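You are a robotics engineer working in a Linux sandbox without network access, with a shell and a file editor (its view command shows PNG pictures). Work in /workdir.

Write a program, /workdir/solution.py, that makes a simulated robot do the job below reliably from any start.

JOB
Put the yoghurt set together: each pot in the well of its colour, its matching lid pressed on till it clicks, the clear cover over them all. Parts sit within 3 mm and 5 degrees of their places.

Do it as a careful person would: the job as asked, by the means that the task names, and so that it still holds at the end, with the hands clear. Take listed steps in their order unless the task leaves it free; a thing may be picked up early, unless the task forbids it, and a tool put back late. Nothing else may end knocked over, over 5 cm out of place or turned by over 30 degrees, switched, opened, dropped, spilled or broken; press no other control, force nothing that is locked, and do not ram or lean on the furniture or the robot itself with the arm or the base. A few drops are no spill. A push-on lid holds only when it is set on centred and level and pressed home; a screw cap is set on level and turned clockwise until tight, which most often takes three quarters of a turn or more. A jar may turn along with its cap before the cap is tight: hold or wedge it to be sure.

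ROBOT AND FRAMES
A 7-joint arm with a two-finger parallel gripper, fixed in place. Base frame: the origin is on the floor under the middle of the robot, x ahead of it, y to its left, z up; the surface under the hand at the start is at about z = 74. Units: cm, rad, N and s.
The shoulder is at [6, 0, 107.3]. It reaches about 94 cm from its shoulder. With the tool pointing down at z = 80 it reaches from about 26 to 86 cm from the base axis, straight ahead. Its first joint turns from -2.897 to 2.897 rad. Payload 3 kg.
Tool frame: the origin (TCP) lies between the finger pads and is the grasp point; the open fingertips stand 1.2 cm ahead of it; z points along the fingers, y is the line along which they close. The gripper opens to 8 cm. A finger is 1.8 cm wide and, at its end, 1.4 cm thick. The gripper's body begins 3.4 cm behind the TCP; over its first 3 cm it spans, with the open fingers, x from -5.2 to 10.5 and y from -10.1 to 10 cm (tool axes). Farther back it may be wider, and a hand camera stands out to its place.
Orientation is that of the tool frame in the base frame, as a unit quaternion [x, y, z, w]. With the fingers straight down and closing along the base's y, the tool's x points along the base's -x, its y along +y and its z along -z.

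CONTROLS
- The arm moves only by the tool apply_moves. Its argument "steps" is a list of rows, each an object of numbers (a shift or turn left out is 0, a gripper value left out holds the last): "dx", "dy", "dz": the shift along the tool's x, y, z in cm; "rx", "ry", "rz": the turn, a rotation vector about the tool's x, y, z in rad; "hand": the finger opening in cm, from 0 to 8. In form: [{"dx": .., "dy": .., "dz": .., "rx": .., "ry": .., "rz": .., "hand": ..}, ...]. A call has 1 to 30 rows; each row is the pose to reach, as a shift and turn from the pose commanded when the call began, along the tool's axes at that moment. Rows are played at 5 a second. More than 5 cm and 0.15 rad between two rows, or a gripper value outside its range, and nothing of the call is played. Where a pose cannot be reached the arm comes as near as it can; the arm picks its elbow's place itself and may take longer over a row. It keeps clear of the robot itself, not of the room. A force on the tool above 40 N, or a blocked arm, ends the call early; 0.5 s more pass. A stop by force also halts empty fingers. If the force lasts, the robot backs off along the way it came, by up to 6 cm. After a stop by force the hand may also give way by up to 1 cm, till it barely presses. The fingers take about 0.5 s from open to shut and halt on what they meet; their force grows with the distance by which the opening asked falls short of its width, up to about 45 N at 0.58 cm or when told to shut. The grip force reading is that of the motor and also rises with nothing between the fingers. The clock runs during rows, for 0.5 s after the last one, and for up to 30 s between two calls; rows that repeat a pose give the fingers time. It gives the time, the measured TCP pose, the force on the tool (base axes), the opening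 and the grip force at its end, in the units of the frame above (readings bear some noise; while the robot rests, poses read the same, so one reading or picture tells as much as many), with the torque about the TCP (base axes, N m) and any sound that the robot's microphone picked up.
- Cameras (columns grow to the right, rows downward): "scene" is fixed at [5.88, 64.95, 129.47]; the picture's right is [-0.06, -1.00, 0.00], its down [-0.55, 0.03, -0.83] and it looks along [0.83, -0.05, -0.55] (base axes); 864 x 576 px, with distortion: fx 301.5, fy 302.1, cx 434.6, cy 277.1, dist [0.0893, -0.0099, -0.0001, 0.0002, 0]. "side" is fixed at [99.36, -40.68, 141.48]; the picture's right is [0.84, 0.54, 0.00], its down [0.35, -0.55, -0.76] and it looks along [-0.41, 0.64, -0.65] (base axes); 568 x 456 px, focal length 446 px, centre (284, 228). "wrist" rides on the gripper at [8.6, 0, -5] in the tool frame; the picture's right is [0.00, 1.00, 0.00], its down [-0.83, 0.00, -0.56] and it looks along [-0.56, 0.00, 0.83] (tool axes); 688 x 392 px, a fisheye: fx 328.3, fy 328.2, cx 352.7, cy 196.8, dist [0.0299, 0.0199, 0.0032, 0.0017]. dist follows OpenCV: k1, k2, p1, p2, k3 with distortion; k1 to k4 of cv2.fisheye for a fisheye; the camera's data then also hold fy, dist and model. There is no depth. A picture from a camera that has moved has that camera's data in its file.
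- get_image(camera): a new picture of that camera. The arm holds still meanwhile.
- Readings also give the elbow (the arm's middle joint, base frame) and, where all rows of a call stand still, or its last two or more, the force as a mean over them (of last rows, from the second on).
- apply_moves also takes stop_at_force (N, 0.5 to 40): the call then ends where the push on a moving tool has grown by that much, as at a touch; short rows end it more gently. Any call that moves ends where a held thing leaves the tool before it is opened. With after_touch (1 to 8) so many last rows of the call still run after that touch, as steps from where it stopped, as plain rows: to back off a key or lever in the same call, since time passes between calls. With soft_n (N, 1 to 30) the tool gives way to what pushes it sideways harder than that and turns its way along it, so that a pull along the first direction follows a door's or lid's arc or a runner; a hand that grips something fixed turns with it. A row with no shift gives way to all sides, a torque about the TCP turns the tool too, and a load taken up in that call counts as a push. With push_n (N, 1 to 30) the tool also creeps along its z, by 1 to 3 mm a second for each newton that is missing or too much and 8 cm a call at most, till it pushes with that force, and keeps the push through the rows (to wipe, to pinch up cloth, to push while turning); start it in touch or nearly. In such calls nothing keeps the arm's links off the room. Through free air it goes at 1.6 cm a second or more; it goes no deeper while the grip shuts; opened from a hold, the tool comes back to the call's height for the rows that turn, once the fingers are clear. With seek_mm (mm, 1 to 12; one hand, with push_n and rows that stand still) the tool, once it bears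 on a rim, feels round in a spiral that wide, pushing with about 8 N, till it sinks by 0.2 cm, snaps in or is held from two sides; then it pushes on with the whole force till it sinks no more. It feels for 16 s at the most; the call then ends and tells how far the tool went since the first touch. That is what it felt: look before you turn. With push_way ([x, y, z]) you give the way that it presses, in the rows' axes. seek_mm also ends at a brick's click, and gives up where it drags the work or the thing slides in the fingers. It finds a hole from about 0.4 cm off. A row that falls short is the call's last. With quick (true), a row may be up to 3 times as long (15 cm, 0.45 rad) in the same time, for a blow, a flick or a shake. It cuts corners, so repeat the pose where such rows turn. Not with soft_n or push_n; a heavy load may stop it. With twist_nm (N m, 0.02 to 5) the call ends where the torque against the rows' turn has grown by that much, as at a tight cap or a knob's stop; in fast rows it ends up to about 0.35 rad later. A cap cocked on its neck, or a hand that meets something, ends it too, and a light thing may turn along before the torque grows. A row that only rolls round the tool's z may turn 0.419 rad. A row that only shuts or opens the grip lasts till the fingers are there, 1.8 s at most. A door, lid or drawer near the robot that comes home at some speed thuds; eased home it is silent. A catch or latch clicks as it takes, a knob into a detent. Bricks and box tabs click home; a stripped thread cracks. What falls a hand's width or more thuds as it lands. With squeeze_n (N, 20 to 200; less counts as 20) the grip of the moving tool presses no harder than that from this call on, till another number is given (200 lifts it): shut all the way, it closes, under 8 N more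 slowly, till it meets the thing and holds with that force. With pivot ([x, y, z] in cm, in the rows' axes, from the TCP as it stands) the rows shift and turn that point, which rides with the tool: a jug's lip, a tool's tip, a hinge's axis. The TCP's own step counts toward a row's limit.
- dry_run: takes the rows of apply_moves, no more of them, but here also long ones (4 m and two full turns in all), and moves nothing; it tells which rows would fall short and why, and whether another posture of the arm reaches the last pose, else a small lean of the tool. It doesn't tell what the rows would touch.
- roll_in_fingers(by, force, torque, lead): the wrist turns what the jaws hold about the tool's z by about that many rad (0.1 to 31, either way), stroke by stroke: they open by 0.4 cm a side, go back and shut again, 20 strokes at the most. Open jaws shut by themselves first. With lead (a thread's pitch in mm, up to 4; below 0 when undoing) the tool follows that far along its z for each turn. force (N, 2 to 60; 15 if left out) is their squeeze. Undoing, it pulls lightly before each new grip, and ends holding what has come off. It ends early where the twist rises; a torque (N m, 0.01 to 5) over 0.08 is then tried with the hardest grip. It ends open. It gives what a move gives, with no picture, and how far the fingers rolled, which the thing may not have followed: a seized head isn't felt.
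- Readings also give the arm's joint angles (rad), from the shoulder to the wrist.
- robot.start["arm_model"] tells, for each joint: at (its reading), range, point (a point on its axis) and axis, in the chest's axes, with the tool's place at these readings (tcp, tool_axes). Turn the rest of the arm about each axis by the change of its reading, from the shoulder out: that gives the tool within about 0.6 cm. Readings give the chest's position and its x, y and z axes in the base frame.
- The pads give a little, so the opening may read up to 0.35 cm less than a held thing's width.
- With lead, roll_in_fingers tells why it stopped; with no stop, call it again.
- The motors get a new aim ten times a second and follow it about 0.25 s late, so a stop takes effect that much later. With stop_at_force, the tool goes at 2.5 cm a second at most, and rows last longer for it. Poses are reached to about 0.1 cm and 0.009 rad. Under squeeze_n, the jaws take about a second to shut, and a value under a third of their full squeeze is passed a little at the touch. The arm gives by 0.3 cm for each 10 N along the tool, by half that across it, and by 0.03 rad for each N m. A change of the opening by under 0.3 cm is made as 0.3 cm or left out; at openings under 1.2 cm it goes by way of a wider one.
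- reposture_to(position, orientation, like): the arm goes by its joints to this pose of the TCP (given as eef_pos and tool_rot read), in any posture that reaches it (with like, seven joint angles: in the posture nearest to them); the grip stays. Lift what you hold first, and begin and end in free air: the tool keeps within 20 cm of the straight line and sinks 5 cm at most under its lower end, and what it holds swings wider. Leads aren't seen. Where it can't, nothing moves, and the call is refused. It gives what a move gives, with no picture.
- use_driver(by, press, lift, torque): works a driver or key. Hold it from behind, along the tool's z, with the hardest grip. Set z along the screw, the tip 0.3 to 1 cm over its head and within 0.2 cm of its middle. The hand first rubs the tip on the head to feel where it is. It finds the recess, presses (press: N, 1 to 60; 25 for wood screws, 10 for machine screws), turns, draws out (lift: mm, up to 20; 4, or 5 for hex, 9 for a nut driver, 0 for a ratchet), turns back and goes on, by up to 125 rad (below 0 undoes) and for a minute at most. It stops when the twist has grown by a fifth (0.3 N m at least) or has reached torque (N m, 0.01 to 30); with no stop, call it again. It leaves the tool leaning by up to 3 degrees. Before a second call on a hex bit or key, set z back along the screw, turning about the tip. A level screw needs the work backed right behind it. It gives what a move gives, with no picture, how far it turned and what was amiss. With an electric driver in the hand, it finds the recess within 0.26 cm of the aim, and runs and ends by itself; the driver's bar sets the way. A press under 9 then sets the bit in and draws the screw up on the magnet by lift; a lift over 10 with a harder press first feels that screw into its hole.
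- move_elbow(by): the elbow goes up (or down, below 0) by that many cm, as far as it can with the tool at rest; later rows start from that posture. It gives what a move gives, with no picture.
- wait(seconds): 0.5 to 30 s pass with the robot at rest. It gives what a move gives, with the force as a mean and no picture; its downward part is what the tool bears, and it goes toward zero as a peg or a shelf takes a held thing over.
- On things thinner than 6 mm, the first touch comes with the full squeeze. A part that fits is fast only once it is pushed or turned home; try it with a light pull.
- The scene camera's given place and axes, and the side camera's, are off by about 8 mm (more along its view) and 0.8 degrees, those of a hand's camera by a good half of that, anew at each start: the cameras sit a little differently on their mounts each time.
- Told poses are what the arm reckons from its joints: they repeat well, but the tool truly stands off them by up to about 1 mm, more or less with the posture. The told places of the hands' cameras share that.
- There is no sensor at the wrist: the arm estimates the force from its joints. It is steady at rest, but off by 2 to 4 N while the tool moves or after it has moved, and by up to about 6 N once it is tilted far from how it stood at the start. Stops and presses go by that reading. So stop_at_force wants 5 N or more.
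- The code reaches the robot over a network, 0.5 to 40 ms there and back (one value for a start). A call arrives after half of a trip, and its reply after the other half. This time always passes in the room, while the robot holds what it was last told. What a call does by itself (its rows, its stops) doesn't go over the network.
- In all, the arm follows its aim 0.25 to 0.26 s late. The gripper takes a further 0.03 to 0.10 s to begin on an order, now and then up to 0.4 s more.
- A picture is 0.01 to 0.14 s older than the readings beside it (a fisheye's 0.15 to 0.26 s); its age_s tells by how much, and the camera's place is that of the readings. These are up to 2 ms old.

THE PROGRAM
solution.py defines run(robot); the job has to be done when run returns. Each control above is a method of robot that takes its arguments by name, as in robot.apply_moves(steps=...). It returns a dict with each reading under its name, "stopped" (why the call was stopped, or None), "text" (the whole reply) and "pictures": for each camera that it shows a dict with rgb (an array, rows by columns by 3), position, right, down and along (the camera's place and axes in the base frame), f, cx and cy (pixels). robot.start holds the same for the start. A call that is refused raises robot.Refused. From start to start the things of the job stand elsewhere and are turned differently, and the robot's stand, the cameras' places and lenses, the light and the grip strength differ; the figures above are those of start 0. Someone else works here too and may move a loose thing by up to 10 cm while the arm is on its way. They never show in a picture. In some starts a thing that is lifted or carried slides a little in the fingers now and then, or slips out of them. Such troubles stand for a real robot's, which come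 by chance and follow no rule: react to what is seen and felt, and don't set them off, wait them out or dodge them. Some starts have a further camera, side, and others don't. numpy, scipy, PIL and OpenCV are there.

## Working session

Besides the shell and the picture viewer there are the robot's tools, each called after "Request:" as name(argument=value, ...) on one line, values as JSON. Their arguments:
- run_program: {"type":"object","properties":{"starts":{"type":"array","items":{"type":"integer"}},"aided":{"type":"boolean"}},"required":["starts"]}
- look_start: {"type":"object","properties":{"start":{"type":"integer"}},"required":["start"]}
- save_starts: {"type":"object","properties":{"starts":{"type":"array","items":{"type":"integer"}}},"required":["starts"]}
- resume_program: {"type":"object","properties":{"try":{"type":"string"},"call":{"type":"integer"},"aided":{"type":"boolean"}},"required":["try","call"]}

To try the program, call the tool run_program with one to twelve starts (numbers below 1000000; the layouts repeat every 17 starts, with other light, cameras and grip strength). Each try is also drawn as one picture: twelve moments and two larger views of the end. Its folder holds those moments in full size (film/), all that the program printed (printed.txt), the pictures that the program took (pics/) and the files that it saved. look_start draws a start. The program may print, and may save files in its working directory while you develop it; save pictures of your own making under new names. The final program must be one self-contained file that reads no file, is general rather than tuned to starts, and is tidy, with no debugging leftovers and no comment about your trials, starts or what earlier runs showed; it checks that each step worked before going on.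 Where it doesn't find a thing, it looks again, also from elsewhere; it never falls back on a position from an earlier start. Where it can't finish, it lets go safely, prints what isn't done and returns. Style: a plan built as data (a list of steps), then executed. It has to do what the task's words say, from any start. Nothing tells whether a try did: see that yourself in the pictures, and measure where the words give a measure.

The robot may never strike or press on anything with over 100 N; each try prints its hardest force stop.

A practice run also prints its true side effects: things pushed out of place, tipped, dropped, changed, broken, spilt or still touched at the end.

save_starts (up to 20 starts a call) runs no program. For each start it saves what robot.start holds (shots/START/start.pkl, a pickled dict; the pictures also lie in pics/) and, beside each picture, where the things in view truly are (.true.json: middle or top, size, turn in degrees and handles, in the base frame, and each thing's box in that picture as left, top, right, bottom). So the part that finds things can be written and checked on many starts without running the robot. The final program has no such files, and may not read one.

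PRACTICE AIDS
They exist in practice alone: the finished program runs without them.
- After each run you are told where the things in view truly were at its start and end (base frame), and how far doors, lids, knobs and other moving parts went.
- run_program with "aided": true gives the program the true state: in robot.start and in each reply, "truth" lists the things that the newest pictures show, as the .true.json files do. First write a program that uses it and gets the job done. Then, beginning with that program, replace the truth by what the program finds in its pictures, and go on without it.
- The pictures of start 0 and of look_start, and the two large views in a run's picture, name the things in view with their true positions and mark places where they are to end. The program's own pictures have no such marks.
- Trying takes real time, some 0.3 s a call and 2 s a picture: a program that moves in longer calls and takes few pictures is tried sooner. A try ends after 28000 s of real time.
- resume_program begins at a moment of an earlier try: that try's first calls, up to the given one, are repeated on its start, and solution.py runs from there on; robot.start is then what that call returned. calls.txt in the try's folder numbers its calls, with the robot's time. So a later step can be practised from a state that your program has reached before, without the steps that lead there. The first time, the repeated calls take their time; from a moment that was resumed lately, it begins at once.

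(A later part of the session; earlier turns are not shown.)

```bash
cd /workdir; wc -l src/*.py dev/*.py; cat src/a_head.py src/b_vision.py
```

```text
   82 src/a_head.py
  320 src/b_vision.py
  116 src/c_arm.py
  156 src/d_plan.py
   48 dev/base.py
   42 dev/cal0.py
   11 dev/data.py
   53 dev/exp1.py
   24 dev/hook.py
   23 dev/lib.py
   21 dev/t.py
    9 dev/t2.py
   30 dev/t_geom.py
   28 dev/t_plan.py
   23 dev/t_survey.py
   32 dev/vis0.py
 1018 total
"""Puts the yoghurt set together: pots into their wells, lids onto the pots, the cover over all.

Everything is found with the wrist camera, which is first calibrated on the maker's coloured rings.
Units are cm, rad and N. A thing's place is the middle of its top (for the cover: of its knob's top).
"""
from collections import namedtuple
from dataclasses import dataclass, field

import cv2
import numpy as np
from scipy import ndimage
from scipy.optimize import least_squares, linear_sum_assignment
from scipy.spatial import ConvexHull
from scipy.spatial.transform import Rotation

UP = np.array([0.0, 0.0, 1.0])

# ---------------------------------------------------------------- the set

COLOURS = ("red", "orange", "yellow", "green", "blue", "purple")
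HUES = dict(red=3, orange=25, yellow=49, green=118, teal=180, blue=220, purple=275)  # degrees

TABLE_GUESS = 74.0
MAKER_RADIUS, MAKER_HEIGHT = 11.8, 5.5
WELL_CIRCLE, RING_RADII = 7.2, (2.8, 3.25)
LEAFLET_WIDTH, LEAFLET_DEPTH, LEAFLET_HEIGHT, LEAFLET_LEAN = 42.0, 19.3, 26.5, 0.47

# width: between the fingers; depth: of the TCP under the top; room: for the fingertips under the top;
# seat: how far the top stands over the maker's deck in the end; lean: the most of the hand that seats it;
# sure: the share of its outline that a picture has to show; solids: upright cylinders (radius, top, bottom), measured down from the top.
Kind = namedtuple("Kind", "name height width depth room seat lean sure solids")
POT = Kind("pot", 7.0, 5.0, 1.0, 4.5, 4.8, 0.35, 0.55, ((2.5, 0.0, 7.0),))
LID = Kind("lid", 1.5, 5.6, 0.0, 1.2, 5.2, 0.35, 0.68, ((2.8, 0.0, 1.5),))
COVER = Kind("cover", 9.8, 3.6, 0.5, 2.0, 8.8, 0.85, 0.45, ((1.8, 0.0, 2.3), (11.4, 2.3, 9.8)))

Pose = namedtuple("Pose", "at axes", defaults=(np.eye(3),))


def turned(vector):
    return Rotation.from_rotvec(vector).as_matrix()


def heading(angle):
    angle = np.asarray(angle, float)
    return np.stack([np.cos(angle), np.sin(angle), np.zeros_like(angle)], -1)


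def circle(count):
    return heading(np.arange(count) * 2 * np.pi / count)


def apart(a, b):
    """The level distance between points."""
    return np.linalg.norm((np.asarray(a) - b)[..., :2], axis=-1)


def well_offset(index):
    return WELL_CIRCLE * heading(index * np.pi / 3)


def hull_points(kind, pose, count=24):
    """Points round the upper and lower edges of a thing's solids."""
    rings = [radius * circle(count) - depth * UP for radius, *depths in kind.solids for depth in depths]
    return pose.at + np.concatenate(rings) @ pose.axes.T


def finger_boxes(opening):
    """The fingers as boxes (x, y and z ranges) in the tool frame."""
    half = opening / 2
    return [box for side in (1, -1) for box in (
        ((-1.0, 1.0), (side * half, side * (half + 1.45)), (-0.9, 1.2)),
        ((-1.1, 1.1), (side * (half + 0.3), side * (half + 2.6)), (-3.4, -0.9)))]


def box_points(box, spacing=np.inf):
    """Points on the faces of a box; its corners alone if no spacing is given."""
    lines = [np.linspace(a, b, 2 + int(abs(b - a) / spacing)) for a, b in box]
    grid = np.stack(np.meshgrid(*lines, indexing="ij"), -1)
    shell = np.ones(grid.shape[:3], bool)
    shell[1:-1, 1:-1, 1:-1] = False
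    return grid[shell]


# ---------------------------------------------------------------- pictures

@dataclass
class Lens:
    """What is learnt about the wrist camera: its shift and turn on the mount, and its colour cast."""
    mount: np.ndarray = field(default_factory=lambda: np.zeros(6))
    gain: np.ndarray = field(default_factory=lambda: np.ones(3, np.float32))


class View:
    """A fisheye picture from the wrist, with the tool's pose and a mask of what is hidden."""

    def __init__(self, picture, lens, tool, opening):
        self.lens, self.tool = lens, tool
        self.rgb = cv2.GaussianBlur(np.asarray(picture["rgb"], np.float32), (0, 0), 0.6)
        axes = np.array([picture["right"], picture["down"], picture["along"]]).T
        self.told = Pose(np.array(picture["position"], float), Rotation.from_matrix(axes).as_matrix())
        self.focal = np.array([picture["f"], picture.get("fy", picture["f"])])
        self.middle = np.array([picture["cx"], picture["cy"]])
        self.distortion = np.r_[1.0, picture["dist"][:4]][::-1]
        self.clear = np.zeros(self.rgb.shape[:2], np.uint8)
        self.clear[2:-2, 2:-2] = 1
        for box in finger_boxes(opening) if opening else ():
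            self.hide(tool.at + box_points(box) @ tool.axes.T)

    def camera(self, mount=None):
        mount = self.lens.mount if mount is None else mount
        return Pose(self.told.at + self.told.axes @ mount[:3], self.told.axes @ turned(mount[3:]))

    def project(self, points, mount=None):
        camera = self.camera(mount)
        ray = (points - camera.at) @ camera.axes
        across = np.maximum(np.hypot(ray[..., 0], ray[..., 1]), 1e-9)
        angle = np.arctan2(across, ray[..., 2])
        scale = angle * np.polyval(self.distortion, angle * angle) / across
        return ray[..., :2] * scale[..., None] * self.focal + self.middle

    def hide(self, points):
        """Masks the convex body that these points span."""
        outline = cv2.convexHull(np.clip(self.project(points), -3000, 3000).round().astype(np.int32))
        cv2.fillConvexPoly(self.clear, outline, 0)
        cv2.polylines(self.clear, [outline], True, 0, 3)

    def read(self, pixels):
        """The colours at an array (rows, columns, 2) of pixels, and which of them can be seen."""
        pixels = np.clip(pixels, -10, 3000).astype(np.float32)
        rgb = cv2.remap(self.rgb, pixels, None, cv2.INTER_LINEAR) * self.lens.gain
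        return rgb, cv2.remap(self.clear, pixels, None, cv2.INTER_NEAREST) > 0


def colours_at(views, points):
    """The colours that the views show at these points, as one list."""
    readings = [view.read(view.project(points)[None]) for view in views]
    return np.concatenate([rgb[seen] for rgb, seen in readings])


def chroma(rgb):
    """Hue and saturation as a complex number."""
    red, green, blue = np.moveaxis(rgb, -1, 0)
    peak = np.maximum(np.maximum(red, green), blue) + 12
    return (red - (green + blue) / 2 + 0.866j * (green - blue)) / peak


def shade(rgb, channel):
    """How white, how strongly coloured, or how like a named colour something is; about 0 to 1."""
    if channel == "white":
        return np.log(np.minimum(np.minimum(rgb[..., 0], rgb[..., 1]), rgb[..., 2]) + 25) / 2
    if channel == "coloured":
        return np.abs(chroma(rgb))
    along = chroma(rgb) * np.complex64(np.exp(-1j * np.radians(HUES[channel])))
    return along.real - np.abs(along.imag)


# ---------------------------------------------------------------- fitting outlines

# A level circle on a thing; with a length, the two outlines of the wall that goes down from it.
# The channel falls (sign 1) or rises (sign -1) outward across it, or may do either (sign 0).
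# side: it shows where the wall under it faces the camera (1), faces away (-1), or all round (0).
Edge = namedtuple("Edge", "channel middle radius sign side length", defaults=(0.0,))
Trace = namedtuple("Trace", "view points pixels normals tried")
Fit = namedtuple("Fit", "pose share count mount")  # share and count: of outline points that are met


def edges_of(kind, colour):
    if kind is POT:  # the mouth, the rim, the collar's lower edge, the wall and the foot
        return [Edge("white", 0 * UP, 2.14, -1, 0), Edge("white", -0.1 * UP, 2.44, 0, -1),
                Edge("coloured", -1.22 * UP, 2.47, -1, 1), Edge("white", -0.3 * UP, 2.49, 0, 0, 6.4),
                Edge(colour or "coloured", -6.73 * UP, 2.49, 1, 1)]
    if kind is LID:  # the outline
        return [Edge(colour, -0.07 * UP, 2.76, 1, -1), Edge(colour, -0.2 * UP, 2.8, 1, 0, 1.3),
                Edge(colour, -1.5 * UP, 2.8, 1, 1)]
    return [Edge("teal", -0.12 * UP, 1.78, 1, 0),  # the knob's head, the shoulder and the band at the foot
            Edge("coloured", -2.8 * UP, 10.88, -1, -1),
            Edge("teal", -9.2 * UP, 10.94, -1, -1), Edge("teal", -9.25 * UP, 11.4, 1, -1)]


def ring_edges(channels):
    return [Edge(channel, well_offset(index), radius, sign, 0)
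            for index, channel in enumerate(channels) for radius, sign in zip(RING_RADII, (-1, 1))]


def edge_points(edge, eye, scale):
    """Points of an edge that an eye sees, with the ways along and outward; all in the thing's frame."""
    eye = eye - edge.middle
    if edge.length:
        off = np.hypot(*eye[:2])
        depths = np.linspace(0, edge.length, int(edge.length * scale / 4 * max(1 - edge.radius / off, 0)
                                                 * off / np.linalg.norm(eye)))
        sides = np.arctan2(eye[1], eye[0]) + np.arccos(min(edge.radius / off, 1)) * np.array([-1, 1])
        outward = np.repeat(heading(sides), len(depths), 0)
        return edge.middle + edge.radius * outward - np.tile(depths, 2)[:, None] * UP, UP + 0 * outward, outward
    outward = circle(int(np.clip(1.6 * edge.radius * scale, 32, 160)))
    outward = outward[edge.side * (outward @ eye - edge.radius) >= 0]
    return edge.middle + edge.radius * outward, np.cross(UP, outward), outward


def trace(view, edge, pose, reach, mount):
    """Looks for the edge in the picture, within reach of where the pose puts it."""
    eye = (view.camera(mount).at - pose.at) @ pose.axes
    scale = view.focal[0] / np.linalg.norm(eye - edge.middle)  # pixels per cm
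    points, along, outward = edge_points(edge, eye, scale)
    if not len(points):
        return Trace(view, points, np.zeros((0, 2)), np.zeros((0, 2)), 0)
    pixels, ahead, outside = view.project(
        pose.at + np.array([points, points + 0.02 * along, points + 0.02 * outward]) @ pose.axes.T, mount)
    normals = (ahead - pixels)[:, ::-1] * [1, -1]
    normals *= np.sign(((outside - pixels) * normals).sum(1, keepdims=True))
    normals /= np.maximum(np.linalg.norm(normals, axis=1, keepdims=True), 1e-9)
    span = max(2.0, reach * scale)
    offsets = 0.5 * np.arange(-int(2 * span) - 4, int(2 * span) + 5)
    rgb, seen = view.read(pixels[:, None] + normals[:, None] * offsets[:, None])
    seen = seen[:, :-8] & seen[:, 8:]
    level = shade(rgb, edge.channel)
    fall = edge.sign * (level[:, :-8] - level[:, 8:]) if edge.sign else 0.1
    slope = np.linalg.norm(ndimage.gaussian_filter1d(rgb, 1.5, axis=1, order=1), axis=2)
    before, peak, after = slope[:, 3:-5], slope[:, 4:-4], slope[:, 5:-3]
    merit = np.sqrt(peak) * (fall + 0.01) * np.exp(-0.5 * (offsets[4:-4] / span) ** 2)
    merit *= seen & (peak > before) & (peak >= after) & (peak > 1.3)
    best = np.arange(len(merit)), np.argmax(merit, axis=1)
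    shift = 0.25 * (after - before) / np.maximum(2 * peak - before - after, 1e-6)
    pixels = pixels + normals * (offsets[4:-4] + shift)[best][:, None]
    tried = seen[:, seen.shape[1] // 2]
    found = tried & (merit[best] > 0)
    return Trace(view, points[found], pixels[found], normals[found], tried.sum())


def fit(edges, pose, views, free=(0, 1), axes=np.eye(3), reaches=(0.7, 0.3, 0.15)):
    """Moves a pose till its edges lie on those in the pictures.

    free lists what may change: 0 to 2 shift along the axes, 3 to 5 turn about them, 6 to 11 the mount.
    """
    mount, free = views[0].lens.mount, list(free)

    def moved(values):
        change = np.zeros(12)
        change[free] = values
        return (Pose(pose.at + axes @ change[:3], turned(axes @ change[3:6]) @ pose.axes),
                mount + change[6:])

    def misses(values):
        now, now_mount = moved(values)
        return np.concatenate([
            ((t.view.project(now.at + t.points @ now.axes.T, now_mount) - t.pixels) * t.normals).sum(1)
            for t in traces])

    for reach in reaches:
        traces = []
        for view in views:
            _, points, pixels, normals, tried = zip(*(trace(view, e, pose, reach, mount) for e in edges))
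            traces.append(Trace(view, *map(np.concatenate, (points, pixels, normals)), sum(tried)))
        tried = sum(t.tried for t in traces)
        traces = [t for t in traces if len(t.points)]
        if sum(len(t.points) for t in traces) < 10:
            return Fit(pose, 0.0, 0, mount)
        result = least_squares(misses, np.zeros(len(free)), loss="cauchy", f_scale=0.3 + 2 * reach,
                               x_scale="jac", max_nfev=25, xtol=1e-4, ftol=1e-4)
        pose, mount = moved(result.x)
    count = int((np.abs(result.fun) < 1.2).sum())
    return Fit(pose, count / tried, count, mount)


def fit_near(kind, colour, pose, views):
    """Fits an upright thing that is within about 1.5 cm of a pose."""
    best = Fit(pose, 0.0, 0, None)
    for offset in (0 * UP, *circle(6)):
        trial = fit(edges_of(kind, colour), Pose(pose.at + offset), views)
        best = max(best, trial, key=lambda result: result.share)
        if best.share > kind.sure + 0.12:
            break
    return best


# ---------------------------------------------------------------- searching

class Plan:
    """Maps, as seen from above, of a square piece of a level plane."""

    def __init__(self, middle, half, cell=0.3):
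        self.cell = cell
        steps = np.arange(-half, half, cell)
        self.points = np.stack(np.meshgrid(middle[0] + steps, middle[1] + steps, middle[2], indexing="ij"),
                               -1)[:, :, 0]

    def photo(self, view):
        """The picture laid onto the plane, and where it shows the plane steeply enough."""
        rgb, seen = view.read(view.project(self.points))
        camera = view.camera().at
        return rgb, seen & (apart(self.points, camera) < 1.7 * (camera[2] - self.points[..., 2]))

    def shifted(self, image, offset):
        """At each cell, the value that lies this far from it."""
        move = np.float32([[1, 0, -offset[1] / self.cell], [0, 1, -offset[0] / self.cell]])
        return cv2.warpAffine(np.float32(image), move, image.shape[1::-1], borderMode=cv2.BORDER_REPLICATE)

    def contrast(self, image, seen, radius, other):
        """How far a circle outshines a second one (in colour: differs from it), in its weaker directions."""
        image = np.where(seen[..., None], np.atleast_3d(image), np.nan)
        gaps = np.array([self.shifted(image, radius * way) - self.shifted(image, other * way) for way in circle(12)])
        gaps = np.linalg.norm(gaps, axis=-1) if gaps.ndim == 4 else gaps
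        return np.sort(np.fmax(gaps, 0), axis=0)[:8].mean(0)

    def peaks(self, maps, count):
        """The best cells, going by the two best maps at each."""
        score = ndimage.gaussian_filter(np.sort(maps, axis=0)[-2:].mean(0), 1.0)
        tops = (score == ndimage.maximum_filter(score, int(4 / self.cell))) & (score > 0.01)
        return [tuple(cell) for cell in np.argwhere(tops)[np.argsort(-score[tops])[:count]]]


def find_maker(views, middle, half):
    """The maker's pose, roughly: the best six coloured rings on a hexagon in any one picture."""
    plan, best, pose = Plan(middle, half), 0.03, None
    for view in views:
        rgb, seen = plan.photo(view)
        image = np.where(seen, shade(rgb, "coloured"), 0)
        rings = sum(np.clip(plan.shifted(image, np.mean(RING_RADII) * way) - plan.shifted(image, 3.8 * way),
                            -0.1, 0.3) for way in circle(16)) / 16
        for angle in np.radians(np.arange(0, 60, 3)):
            wells = [plan.shifted(rings, WELL_CIRCLE * heading(angle + i * np.pi / 3)) for i in range(6)]
            score = (np.mean(wells, 0) + np.min(wells, 0)) / 2
            if score.max() > best:
                best, pose = score.max(), Pose(plan.points[score == score.max()][0], turned(angle * UP))
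    return pose


def ring_colours(views, maker):
    """The colours of the six rings in their order, each colour being used once."""
    likeness = []
    for index in range(6):
        ring = well_offset(index) + np.mean(RING_RADII) * circle(36)
        rgb = colours_at(views, maker.at + ring @ maker.axes.T)
        likeness.append([np.maximum(shade(rgb, colour), 0).sum() for colour in COLOURS])
    return [COLOURS[i] for i in linear_sum_assignment(np.array(likeness), maximize=True)[1]]


def paint_of(kind, pose, views):
    """The chroma of a thing's coloured parts, the strongest samples counting most; 0 if none shows."""
    samples = [np.zeros((0, 3))]
    for view in views:
        eye = (view.camera().at - pose.at) @ pose.axes
        points = [] if kind is POT else [1.2 * circle(6)]
        if np.hypot(*eye[:2]) > 0.3 * eye[2] and kind is not COVER:
            wall = kind.width / 2 * heading(np.arctan2(eye[1], eye[0]) + np.linspace(-0.7, 0.7, 5))
            points += [wall - depth * UP for depth in ((2.2, 3.0, 3.8) if kind is POT else (0.7,))]
        if points:
            samples.append(colours_at([view], pose.at + np.concatenate(points) @ pose.axes.T))
    paints = chroma(np.concatenate(samples))
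    return (paints * np.abs(paints) ** 2).sum() / ((np.abs(paints) ** 2).sum() + 1e-6)


def hue_gap(paint, colour):
    return abs(np.degrees(np.angle(paint * np.exp(-1j * np.radians(HUES[colour])))))


def find_things(kind, views, middle, half, possible):
    """Searches the possible places of a square, at middle's height, for upright things; gives (paint, Fit)."""
    plan, maps = Plan(middle, half), []
    for rgb, seen in map(plan.photo, views):
        if kind is POT:
            maps.append(plan.contrast(shade(rgb, "white"), seen, 2.3, 1.6))
        elif kind is LID:
            maps.append(plan.contrast(np.log(rgb + 25), seen, 2.2, 3.3) * np.minimum(shade(rgb, "coloured"), 0.4))
        else:
            maps.append(plan.contrast(np.maximum(shade(rgb, "teal"), 0), seen, 1.1, 3.2))
    found = []
    for cell in plan.peaks(maps * possible(plan.points)[None], 3 if kind is COVER else 16):
        pose = Pose(plan.points[cell])
        paint = paint_of(kind, pose, views)
        colour = min(("teal",) if kind is COVER else COLOURS, key=lambda name: hue_gap(paint, name))
        if abs(paint) > 0.15 and hue_gap(paint, colour) < 36:
            clearest = [views[i] for i in np.argsort([-score[cell] for score in maps])[:2]]
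            found.append((paint, fit_near(kind, colour, pose, clearest)))
    return found


def map_table(views, middle):
    """A plan round the maker's foot, and how much like the table next to the maker each cell has looked."""
    plan = Plan(middle, 70, 0.4)
    paints = chroma(colours_at(views, middle + np.concatenate([radius * circle(40) for radius in (15, 18)])))
    wood = np.median(paints.real) + 1j * np.median(paints.imag)
    likes = [np.where(seen, chroma(rgb) / wood, 0) for rgb, seen in map(plan.photo, views)]
    return plan, np.float32(np.clip(np.max([like.real - 2 * np.abs(like.imag) for like in likes], 0) / 0.6, 0, 1))


def find_leaflet(plan, table, bearing):
    """The middle of the leaflet's lower edge, x pointing back from it: the notch that it makes in the table."""
    best, pose = 1.15, None
    steps = plan.cell * np.arange(-int(25 / plan.cell), int(25 / plan.cell) + 1)
    x, y = np.meshgrid(steps, steps, indexing="ij")
    for angle in bearing + np.radians(np.arange(-60, 61, 1.5)):
        back = x * np.cos(angle) + y * np.sin(angle)
        beside = np.abs(y * np.cos(angle) - x * np.sin(angle)) - LEAFLET_WIDTH / 2
        front, flanks = (beside < 0) & (np.abs(back) < 2), (np.abs(beside) < 2) & (back > 0) & (back < 5)
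        strips = ((front & (back < 0), 1), (front & (back > 0), -1),
                  (flanks & (beside > 0), 1), (flanks & (beside < 0), -1))
        score = cv2.filter2D(table, -1, np.float32(sum(sign * strip / strip.sum() for strip, sign in strips)))
        if score.max() > best:
            best, pose = score.max(), Pose(plan.points[score == score.max()][0], turned(angle * UP))
    return pose
```

```bash
cd /workdir; cat src/c_arm.py src/d_plan.py
```

```text
# ---------------------------------------------------------------- the arm

# A stance is (radius, bearing, height, twist, lean) of the TCP about the shoulder's upright axis.
# Twist 0 has the camera on the robot's side of the hand. The lean turns the hand about the line
# along which the fingers close, and raises the camera's side.
RADIUS, BEARING, HEIGHT, TWIST, LEAN = range(5)
UPPER_ARM, FOREARM, FOREARM_BEND, WRIST_OFFSET, WRIST_TO_TCP = 32.66, 39.28, 0.21, 8.8, 20.7
TWISTS = np.arange(-17, 34) * np.pi / 31
HAND_BOXES = (((-2.3, 2.3), (-10.3, 10.3), (-6.0, -3.4)), ((-3.2, 3.2), (-10.3, 10.3), (-10.5, -6.0)),
              ((-5.3, 0.0), (-1.7, 1.7), (-8.2, -4.2)), ((7.3, 11.0), (-1.6, 1.6), (-8.5, -4.4)),
              ((0.0, 8.0), (-0.8, 0.8), (-10.0, -6.5)), ((-4.6, 4.6), (-9.0, 4.6), (-15.0, -10.5)))
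HAND_BODY = np.concatenate([box_points(box, 2.2) for box in HAND_BOXES])


def hand_points(opening):
    return np.concatenate([HAND_BODY] + [box_points(box, 1.1) for box in finger_boxes(opening)])


class Arm:
    """Moves the hand from stance to stance and keeps the newest readings."""

    def __init__(self, robot):
        self.robot, self.reading = robot, robot.start
        self.shoulder = np.add(robot.start["chest position"], robot.start["arm_model"]["point"][0])
        self.opening = 8.0
        self.aim = self.tool()
        self.stance = self.measured_stance()

    def tool(self):
        return Pose(np.array(self.reading["eef_pos"], float),
                    Rotation.from_quat(self.reading["tool_rot"]).as_matrix())

    def stance_at(self, point, twist=0.0, lean=0.0):
        x, y, z = np.moveaxis(np.asarray(point, float), -1, 0)
        x, y = x - self.shoulder[0], y - self.shoulder[1]
        return np.stack(np.broadcast_arrays(np.hypot(x, y), np.arctan2(y, x), z, twist, lean), -1)

    def measured_stance(self):
        at, axes = self.tool()
        stance = self.stance_at(at, 0.0, np.arctan2(axes[2, 0], -axes[2, 2]))
        about = -self.reading["joint angles"][6]
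        twist = np.arctan2(-axes[0, 1], axes[1, 1]) - stance[BEARING]
        stance[TWIST] = about + (twist - about + np.pi) % (2 * np.pi) - np.pi
        return stance

    def pose(self, stance):
        radius, bearing, height, twist, lean = (v[..., None] for v in np.moveaxis(stance, -1, 0))
        at = self.shoulder * [1, 1, 0] + radius * heading(bearing[..., 0]) + height * UP
        ahead = heading((bearing + twist)[..., 0])
        return Pose(at, np.stack([np.sin(lean) * UP - np.cos(lean) * ahead, np.cross(UP, ahead),
                                  -np.cos(lean) * UP - np.sin(lean) * ahead], -1))

    def holding(self, point, grip, twist, lean):
        """The stance that brings the point 'grip' of the tool frame to a point of the room."""
        stance = self.stance_at(point, twist, lean)
        for _ in range(4):
            stance = self.stance_at(point - (self.pose(stance).axes @ grip[..., None])[..., 0], twist, lean)
        return stance

    def spare_reach(self, stance):
        """Roughly how far, in cm, a stance lies inside what the arm can take up with ease."""
        at, axes = self.pose(stance)
        flange = at - WRIST_TO_TCP * axes[..., 2] - self.shoulder
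        along = (flange * axes[..., 2]).sum(-1)
        across = np.linalg.norm(flange - along[..., None] * axes[..., 2], axis=-1) - WRIST_OFFSET
        span = np.hypot(along, across)
        elbow = np.arccos(np.clip((FOREARM ** 2 + span ** 2 - UPPER_ARM ** 2) / (2 * FOREARM * span), -1, 1))
        wrist_bend = np.arctan2(across, along) - elbow - FOREARM_BEND
        sideways = np.abs(np.sin(stance[..., LEAN]) * np.sin(stance[..., TWIST]))
        return np.min([UPPER_ARM + FOREARM - span, 20 * (wrist_bend + 0.42), 20 * (0.4 - sideways)], 0)

    def path(self, stances, stride):
        """The stances in between, no more than a stride and a small turn apart."""
        steps = []
        for start, end in zip(stances, stances[1:]):
            change = np.abs(end - start)
            length = np.linalg.norm([change[RADIUS], change[HEIGHT],
                                     change[BEARING] * max(start[RADIUS], end[RADIUS])])
            turn = np.hypot((end - start)[[BEARING, TWIST]].sum(), change[LEAN])
            if length + turn > 1e-3:
                count = int(max(length / stride, turn / 0.135)) + 1
                steps += [*np.linspace(start, end, count + 1)[1:], end]
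        return np.array(steps or [stances[-1]])

    def go(self, *stances, opening=None, stride=4.5, rest=1, **options):
        """Passes through the stances; tells whether it got to the last without being stopped."""
        self.opening = self.opening if opening is None else opening
        steps = self.path([self.stance, *stances], stride)
        steps = np.concatenate([steps, np.repeat(steps[-1:], rest, 0)])
        for part in np.array_split(steps, (len(steps) + 29) // 30):
            if not self.play(part, options):
                return False
        return True

    def play(self, steps, options):
        begin, poses = self.aim, self.pose(steps)
        shifts = (poses.at - begin.at) @ begin.axes
        turns = Rotation.from_matrix(begin.axes.T @ poses.axes).as_rotvec()
        rows = [dict(zip(("dx", "dy", "dz", "rx", "ry", "rz", "hand"), map(float, (*shift, *turn, self.opening))))
                for shift, turn in zip(shifts, turns)]
        self.reading = self.robot.apply_moves(steps=rows, **options)
        tool, end = self.tool(), Pose(poses.at[-1], poses.axes[-1])
        if not self.reading["stopped"] and np.linalg.norm(tool.at - end.at) < 0.8:
            self.stance, self.aim = steps[-1], end
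            return True
        line = np.concatenate([np.linspace(a, b, 40) for a, b in zip([self.stance, *steps], steps)])
        poses = self.pose(line)
        gaps = np.linalg.norm(poses.at - tool.at, axis=1) + 10 * np.linalg.norm(poses.axes - tool.axes, axis=(1, 2))
        if gaps.min() < 0.8:  # halted on the commanded line
            self.stance = line[np.argmin(gaps)]
            self.aim = self.pose(self.stance)
        else:
            self.stance, self.aim = self.measured_stance(), tool
        return False


# ---------------------------------------------------------------- the scene and ways through it

@dataclass(eq=False)
class Thing:
    kind: Kind
    colour: str
    pose: Pose = None
    home: bool = False

    def __str__(self):
        return "cover" if self.kind is COVER else f"{self.colour} {self.kind.name}"


@dataclass
class Scene:
    """What is known of the things on the table."""
    things: list
    table: float = TABLE_GUESS
    maker: Pose = None
    wells: list = None  # their colours
    leaflet: Pose = None
    ground: np.ndarray = None  # the half planes of a polygon that lies wholly on the table

    def of_kind(self, kind):
        return [thing for thing in self.things if thing.kind is kind]

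    def pot_for(self, lid):
        return next(pot for pot in self.of_kind(POT) if pot.colour == lid.colour)

    def seat(self, thing):
        """Where the thing's top belongs."""
        offset = 0 * UP if thing.kind is COVER else well_offset(self.wells.index(thing.colour))
        return self.maker.at + self.maker.axes @ offset + thing.kind.seat * UP

    def leaflet_gap(self, points):
        if self.leaflet is None:
            return np.full(points.shape[:-1], np.inf)
        back, across, up = np.moveaxis((points - self.leaflet.at) @ self.leaflet.axes, -1, 0)
        return np.max([up * np.sin(LEAFLET_LEAN) - back * np.cos(LEAFLET_LEAN), back - LEAFLET_DEPTH,
                       np.abs(across) - LEAFLET_WIDTH / 2, up - LEAFLET_HEIGHT], 0) - 0.8

    def gap(self, points, skip=()):
        """How far each point is from the nearest thing."""
        columns = [(self.maker.at, MAKER_RADIUS)]
        for thing in self.things:
            if thing.pose is not None and thing not in skip:
                columns += [(thing.pose.at - top * UP, radius) for radius, top, _ in thing.kind.solids]
        gap = self.leaflet_gap(points)
        x, y, z = np.moveaxis(np.float32(points), -1, 0)
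        for top, radius in columns:
            a, b, c = np.float32(top)
            beside, above = np.hypot(x - a, y - b) - np.float32(radius), z - c
            gap = np.minimum(gap, np.maximum(np.maximum(beside, above), 0.7 * (beside + above)))
        return gap


# grip: where the thing's top is in the tool frame; merit: below 0 if the hand doesn't fit or reach
Grasp = namedtuple("Grasp", "stance grip merit")
# (lean, how far the TCP stops short of the thing's axis)
GRIPS = [(lean, 0.0) for lean in np.arange(-2, 9) / 10] + [(0.8, 0.5), (0.8, 0.9)]
APPROACH, FINGER_PLAY = 7.0, 1.4


class Planner:
    """Chooses grasps and routes that keep the hand clear of things and within the arm's reach."""

    def __init__(self, arm, scene):
        self.arm, self.scene = arm, scene

    def clearance(self, stances, points, skip):
        at, axes = self.arm.pose(stances)
        points = at[..., None, :] + points @ np.swapaxes(axes, -1, -2)
        over_table = points[..., 2].min(-1) - self.scene.table + 1.5
        return np.minimum(self.scene.gap(points, skip).min(-1), over_table)

    def backed_off(self, stance, distance):
        at, axes = self.arm.pose(stance)
        return self.arm.stance_at(at - distance * axes[..., 2], stance[..., TWIST], stance[..., LEAN])

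    def best_twist(self, thing, top, grip, lean, skip=(), twist=None):
        """The best way to have the hand round the thing at this place, with this grip and lean."""
        stances = self.arm.holding(top, grip, TWISTS, lean)
        reach = self.arm.spare_reach(stances)
        clear = np.full(len(stances), -9.0)
        usable = reach > 0.2
        if usable.any():
            points = hand_points(thing.kind.width + FINGER_PLAY)
            clear[usable] = np.min([self.clearance(self.backed_off(stances[usable], back), points, (thing, *skip))
                                    for back in ((0, APPROACH / 2, APPROACH) if lean else (0,))], 0)
        merit = np.minimum(clear, 1.4 + 0.1 * clear.clip(0, 4)) * (0.7 + 0.15 * reach.clip(0, 2))
        best = np.argmax(merit - 0.06 * np.abs(TWISTS - (self.arm.stance[TWIST] if twist is None else twist)))
        return Grasp(stances[best], grip, merit[best])

    @staticmethod
    def grip(kind, lean, short):
        depth = min(kind.depth, kind.room - 1.2 * np.cos(lean) - abs(np.sin(lean)))
        return np.array([depth * np.sin(lean) + short * np.cos(lean), 0, short * np.sin(lean) - depth * np.cos(lean)])

    def under(self, thing):
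        """What the thing is set onto."""
        return (self.scene.pot_for(thing),) if thing.kind is LID else ()

    def transfer(self, thing, goal, most_lean, skip=()):
        """The best pair of grasps, here and at the goal, and its worth."""
        best = None, None, -np.inf
        usual = 0.5 if thing.kind is COVER else 0.0
        for lean, short in sorted(GRIPS, key=lambda option: abs(option[0] - usual) + option[1]):
            cost = 1.2 * abs(lean - usual) + short
            if lean > most_lean or best[2] > 1.55 - cost or (short and best[2] > 0):
                continue
            grip = self.grip(thing.kind, lean, short)
            end = self.best_twist(thing, goal, grip, lean, skip)
            if end.merit > 0:
                start = self.best_twist(thing, thing.pose.at, grip, lean, skip, end.stance[TWIST])
                worth = min(start.merit, end.merit) + 0.1 * max(start.merit, end.merit) - cost
                if start.merit > 0 and worth > best[2]:
                    best = start, end, worth
        return best

    def free_spots(self, thing):
        """Places on the table, within easy reach, where the thing could stand; the best first."""
        scene, radius = self.scene, thing.kind.solids[-1][0]
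        spots = Plan([*scene.maker.at[:2], scene.table], 60, 1.5).points.reshape(-1, 3)
        inside = -(spots[:, :2] @ scene.ground[:, :2].T + scene.ground[:, 2]).max(1)
        out = self.arm.stance_at(spots)[:, RADIUS]
        room = scene.gap(spots, (thing,)) - radius
        worth = np.minimum(room, 7) - 0.12 * apart(spots, thing.pose.at) - 0.5 * np.maximum(out - 73, 0)
        worth[(inside < radius - 0.5) | (room < 1.5) | (out < 36) | (out > (82 if thing.kind is COVER else 77))] = -np.inf
        chosen = []
        while len(chosen) < 5 and worth.max() > -np.inf:
            chosen.append(spots[np.argmax(worth)] + thing.kind.height * UP)
            worth[apart(spots, chosen[-1]) < 5] = -np.inf
        return chosen

    def route(self, start, end, load, skip, floor):
        """Waypoints to the end: up to a clear height no less than floor, across, and down."""
        points = np.concatenate([hand_points(self.arm.opening), load])
        wanted = min(2.0, self.clearance(np.array([start, end]), points, skip).min() - 0.1)
        far, near = sorted((start, end), key=lambda stance: -stance[RADIUS])
        best = -np.inf, None
        for rise in (0, 2, 4, 7, 11, 16, 22):
            height = max(start[HEIGHT], end[HEIGHT], floor + rise)
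            for inward in (None, 0, 6, 12):
                way = np.array([start, end] if inward is None else [start, start, end, end])
                way[:, HEIGHT] = height
                if inward is not None:
                    way[1:3, RADIUS] = max(near[RADIUS] - inward, min(near[RADIUS], 32))
                steps = self.arm.path([start, *way, end], 2.5)
                margin = min(self.clearance(steps, points, skip).min() - wanted,
                             self.arm.spare_reach(steps).min() - 0.1)
                if margin >= 0:
                    return [*way, end]
                best = max(best, (margin, [*way, end]), key=lambda entry: entry[0])
        return best[1] if best[0] > -wanted else None
```

```bash
cd /workdir; for f in dev/lib.py dev/data.py dev/t_survey.py dev/t_plan.py dev/hook.py; do echo "### $f"; cat $f; done; ls runs; tail -60 solution.py
```

```text
### dev/lib.py
import sys,glob,pickle,time; sys.path.insert(0,'/workdir/dev')
DEBUG=False
exec(''.join(open(f).read() for f in sorted(glob.glob('/workdir/src/*.py'))))
from data import survey
from vis0 import save
np.set_printoptions(precision=3,suppress=True,linewidth=170)
def mkview(l,lens):
    m=l['move']
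    return View(l['img']['pictures']['wrist'],lens,Pose(np.array(m['eef_pos']),Rotation.from_quat(m['tool_rot']).as_matrix()),m['grip_width'] if m['grip_force']<10 else 0)
def top(t):
    p=np.array(t['centre'],float); p[2]=t['foot_top_z'][1]; return p
def tname(kind,c): return {POT:f'{c} stoneware pot',LID:f'{c} pot lid',COVER:'clear dome cover'}[kind]
def overlay(v,edges,pose,box=None,k=3,reach=.1):
    a=cv2.resize(np.clip(v.rgb,0,255).astype(np.uint8),None,fx=k,fy=k,interpolation=cv2.INTER_CUBIC)
    a[cv2.resize(v.clear,None,fx=k,fy=k,interpolation=cv2.INTER_NEAREST)==0]//=2
    px=lambda p:tuple(((p+.5)*k-.5).round().astype(int))
    for e in edges:
        t=trace(v,e,pose,reach,v.lens.mount)
        if not len(t.points): continue
        q=v.project(pose.at+t.points@pose.axes.T); m=((q-t.pixels)*t.normals).sum(1)
        for p,p2,d in zip(t.pixels,q,m):
            cv2.circle(a,px(p),1,(0,255,0) if abs(d)<1.2 else (255,0,255),-1); cv2.line(a,px(p),px(p+(p2-p)*5),(0,0,255))
    return a if box is None else a[box[0]*k:box[1]*k,box[2]*k:box[3]*k]
### dev/data.py
import pickle,glob,numpy as np,cv2
def load(d):
    L=pickle.load(open(d+'/log.pkl','rb')); files=sorted(glob.glob(d+'/pics/*_wrist.png'))
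    if L and L[0]['img']['pictures']['wrist']['rgb'] is None:
        W=[l for l in L if l['cam']=='wrist']; files=files[-len(W):]
        for l,f in zip(W,files): l['img']['pictures']['wrist']['rgb']=cv2.imread(f)[...,::-1].copy(); l['file']=f
    return L
def survey(s):
    d=sorted(glob.glob(f'/workdir/runs/00[89]_start{s}' if s<17 else f'/workdir/runs/*_start{s}'))[-1]
    L=load(d)[:12]
    return L,pickle.load(open('/workdir/dev/truth.pkl','rb'))[s%17]
### dev/t_survey.py
from lib import *
for s in map(int,sys.argv[1:]):
    L,T=survey(s); lens=Lens(); V=[mkview(l,lens) for l in L]; t0=time.time()
    mk=find_maker(V[:4],np.array([45,25,79.5]),60)
    w=np.median(colours_at(V,mk.at+1.5*circle(8)),0); lens.gain=np.float32(w.mean()/w)
    cols=ring_colours(V,mk)
    f=fit(ring_edges(cols),mk,V,free=(0,1,5,6,7,8,9,10,11)+((2,) if s>17 else ()),reaches=(1.0,.6,.3,.15)); lens.mount=f.mount; t2=time.time()
    pickle.dump((lens.mount,lens.gain,f.pose.at,f.pose.axes,cols),open(f'/workdir/dev/cal{s}.pkl','wb'))
    msg=['mk %s %.2f'%((f.pose.at-top(T['yoghurt maker'])).round(2),f.share)]
    pl,tb=map_table(V,f.pose.at-5.5*UP); lf=find_leaflet(pl,tb,np.arctan2(mk.at[1],mk.at[0]-6))
    t=T['leaflet']; n=heading(np.radians(t['yaw']+90)); e=lf.axes.T@(lf.at-(np.array(t['centre'])-9.65*n))
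    msg.append('leaf %s %.1f'%(e[:2].round(1),np.degrees(np.arcsin(np.cross(n,lf.axes[:,0])[2]))))
    for kind in (POT,LID,COVER):
        cs=COLOURS if kind is not COVER else ('teal',)
        F=find_things(kind,V[:8],f.pose.at+(kind.height-5.5)*UP,70)
        good={}
        for p,g in F:
            c=min(cs,key=lambda c:apart(g.pose.at,top(T[tname(kind,c)]))); e=apart(g.pose.at,top(T[tname(kind,c)]))
            if e<1: good[c]=1
            if e<1 and (e>.3 or g.share<(.7 if kind is LID else .6) or hue_gap(p,c)>10 and c in('red','orange','yellow') or abs(p)<.3): msg.append(f'{c} {kind.name} e={e:.2f} sh={g.share:.2f} gap={hue_gap(p,c):.0f} sat={abs(p):.2f}')
            if e>=1 and g.share>(.6 if kind is LID else .45): msg.append(f'FALSE {kind.name} {g.pose.at[:2].round()} sh={g.share:.2f} n={g.count} sat={abs(p):.2f} '+min(T,key=lambda n:apart(g.pose.at,np.array(T[n]['centre'])))[:9])
        msg+=[f'MISSING {c} {kind.name}' for c in cs if c not in good]
    print(s,'; '.join(msg),'t %.0f'%(time.time()-t0))
### dev/t_plan.py
from lib import *
TT=pickle.load(open('/workdir/dev/truth.pkl','rb'))
class R: start=pickle.load(open('/workdir/shots/0/start.pkl','rb'))
def scene_of(s):
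    T=TT[s]; _,_,at,ax,cols=pickle.load(open(f'/workdir/dev/cal{s}.pkl','rb'))
    things=[Thing(k,c,Pose(top(T[tname(k,c)]))) for k in (POT,LID) for c in COLOURS]+[Thing(COVER,'teal',Pose(top(T['clear dome cover'])))]
    t=T['leaflet']; a=np.radians(t['yaw']+90); p=np.array(t['centre'])-9.15*heading(a); p[2]=74
    sc=Scene(things,74,Pose(at,ax),cols,Pose(p,turned(a*UP)))
    sc.ground=ConvexHull(np.concatenate([hull_points(t.kind,t.pose) for t in things]+[at+MAKER_RADIUS*circle(24)])[:,:2]).equations
    return sc
if __name__=='__main__':
  for s in map(int,sys.argv[1:]):
    sc=scene_of(s); arm=Arm(R); P=Planner(arm,sc); msg=[]; t0=time.time()
    for kind in (POT,LID,COVER):
        todo=sc.of_kind(kind)
        while todo:
            t=min(todo,key=lambda t:arm.stance_at(t.pose.at)[0]); todo.remove(t)
            a,b,w=P.transfer(t,sc.seat(t),kind.lean,P.under(t))
            if w<1.0: msg.append(f'{t} r={arm.stance_at(t.pose.at)[0]:.0f} w={w:.1f}'+(f' lean={a.stance[4]:.1f} m={a.merit:.1f},{b.merit:.1f}' if a else ''))
            if w<0.4:
                opts=[(P.transfer(t,sp,1),sp) for sp in P.free_spots(t)]
                (a,b,w),sp=max(opts,key=lambda o:o[0][2])
                msg[-1]+=f' FETCH w={w:.1f}'
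                if a:
                    msg[-1]+=f' lean={a.stance[4]:.1f} m={a.merit:.1f},{b.merit:.1f} d={apart(sp,t.pose.at):.0f}'; t.pose=Pose(sp)
                    msg[-1]+=' then %.1f'%P.transfer(t,sc.seat(t),kind.lean,P.under(t))[2]
            t.pose=Pose(sc.seat(t))
    print(s,'; '.join(msg),'t=%.0f'%(time.time()-t0))
### dev/hook.py

# ======== development wrapper (not part of the final program) ========
import pickle as _pk, time as _tm
DEBUG = False
class _Log:
    def __init__(s, robot):
        s._r = robot; s.start = robot.start; s.Refused = robot.Refused; s.log = []; s.last = robot.start; s.tag = ''; s.calls = open('moves.txt', 'w'); s.n = 0
    def _move(s, name, k):
        o = s.last = getattr(s._r, name)(**k); s.n += 1
        print(s.n, name[:5], len(k.get('steps', ())), {a: b for a, b in k.items() if a != 'steps'} or '', 't', o['clock'], o['eef_pos'], 'F', o['force'], 'g', o['grip_width'], o['grip_force'], 'q', np.round(o['joint angles'], 2).tolist(), o.get('heard', ''), o['stopped'] or '', o['text'].split('clock')[0].strip(), file=s.calls, flush=True)
        return o
    def __getattr__(s, name): return lambda **k: s._move(name, k)
    def get_image(s, camera):
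        i = s._r.get_image(camera=camera); s.n += 1
        print(s.n, 'picture', len(s.log), file=s.calls, flush=True)
        i2 = dict(i); i2['pictures'] = {c: dict(p, rgb=None) for c, p in i['pictures'].items()}
        s.log.append(dict(tag=s.tag, cam=camera, move={k: v for k, v in s.last.items() if k != 'pictures'}, img=i2))
        _pk.dump(s.log, open('log.pkl', 'wb'))
        return i
_run = run
def run(robot):
    t0 = _tm.time(); c0 = _tm.process_time(); r = _Log(robot)
    try: _run(r)
    finally: print('real %.0f s, cpu %.0f s, calls %d, pictures %d' % (_tm.time() - t0, _tm.process_time() - c0, r.n, len(r.log)))
002_start8
004_start8
005_start8
006_start8
007_start0
008_start0
008_start1
008_start10
008_start11
008_start2
008_start3
008_start4
008_start5
008_start6
008_start7
008_start8
008_start9
009_start12
009_start13
009_start14
009_start15
009_start16
010_start5
010_start7
011_start37
        shifts = (poses.at - begin.at) @ begin.axes
        turns = Rotation.from_matrix(begin.axes.T @ poses.axes).as_rotvec()
        rows = [dict(zip(("dx", "dy", "dz", "rx", "ry", "rz", "hand"), map(float, (*shift, *turn, self.opening))))
                for shift, turn in zip(shifts, turns)]
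        self.reading = self.robot.apply_moves(steps=rows, **options)
        tool, end = self.tool(), Pose(poses.at[-1], poses.axes[-1])
        if not self.reading["stopped"] and np.linalg.norm(tool.at - end.at) < 0.8:
            self.stance, self.aim = steps[-1], end
            return True
        line = np.concatenate([np.linspace(a, b, 40) for a, b in zip([self.stance, *steps], steps)])
        poses = self.pose(line)
        gaps = np.linalg.norm(poses.at - tool.at, axis=1) + 10 * np.linalg.norm(poses.axes - tool.axes, axis=(1, 2))
        if gaps.min() < 0.8:  # halted on the commanded line
            self.stance = line[np.argmin(gaps)]
            self.aim = self.pose(self.stance)
        else:
            self.stance, self.aim = self.measured_stance(), tool
        return False

def run(robot):
    arm=Arm(robot); lens=Lens()
    def look():
        return View(robot.get_image(camera='wrist')['pictures']['wrist'],lens,arm.tool(),arm.opening)
    up=arm.stance.copy(); up[HEIGHT]=112; V=[]
    for i,b in enumerate((1.5,.9,.3,-.3)):
        arm.go(*([up] if i==0 else []),np.array([30,b,112,0,0.])); V.append(look())
    mk=find_maker(V,np.array([45,25,79.5]),60)
    m=arm.stance_at(mk.at)
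    for b in (-.7,-.25,.2,.6):
        arm.go(np.array([56,m[1]+b,110,0,-.2])); V.append(look())
    hi=m.copy(); hi[2]=108; hi[0]-=3; hi[3]=-1.4
    for i,(tw,le) in enumerate(((-1.4,0),(0,0),(1.5,0),(np.pi,.6))):
        st=arm.holding(mk.at,np.array([0,0,15.]),tw,le)
        if le: st=arm.holding(mk.at,np.array([-6,0,15.]),tw,le)
        print(st,arm.spare_reach(st))
        arm.go(*([hi] if i==0 else []),st); V.append(look()); print(arm.tool().at-arm.aim.at)

# ======== development wrapper (not part of the final program) ========
import pickle as _pk, time as _tm
DEBUG = False
class _Log:
    def __init__(s, robot):
        s._r = robot; s.start = robot.start; s.Refused = robot.Refused; s.log = []; s.last = robot.start; s.tag = ''; s.calls = open('moves.txt', 'w'); s.n = 0
    def _move(s, name, k):
        o = s.last = getattr(s._r, name)(**k); s.n += 1
        print(s.n, name[:5], len(k.get('steps', ())), {a: b for a, b in k.items() if a != 'steps'} or '', 't', o['clock'], o['eef_pos'], 'F', o['force'], 'g', o['grip_width'], o['grip_force'], 'q', np.round(o['joint angles'], 2).tolist(), o.get('heard', ''), o['stopped'] or '', o['text'].split('clock')[0].strip(), file=s.calls, flush=True)
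        return o
    def __getattr__(s, name): return lambda **k: s._move(name, k)
    def get_image(s, camera):
        i = s._r.get_image(camera=camera); s.n += 1
        print(s.n, 'picture', len(s.log), file=s.calls, flush=True)
        i2 = dict(i); i2['pictures'] = {c: dict(p, rgb=None) for c, p in i['pictures'].items()}
        s.log.append(dict(tag=s.tag, cam=camera, move={k: v for k, v in s.last.items() if k != 'pictures'}, img=i2))
        _pk.dump(s.log, open('log.pkl', 'wb'))
        return i
_run = run
def run(robot):
    t0 = _tm.time(); c0 = _tm.process_time(); r = _Log(robot)
    try: _run(r)
    finally: print('real %.0f s, cpu %.0f s, calls %d, pictures %d' % (_tm.time() - t0, _tm.process_time() - c0, r.n, len(r.log)))
```

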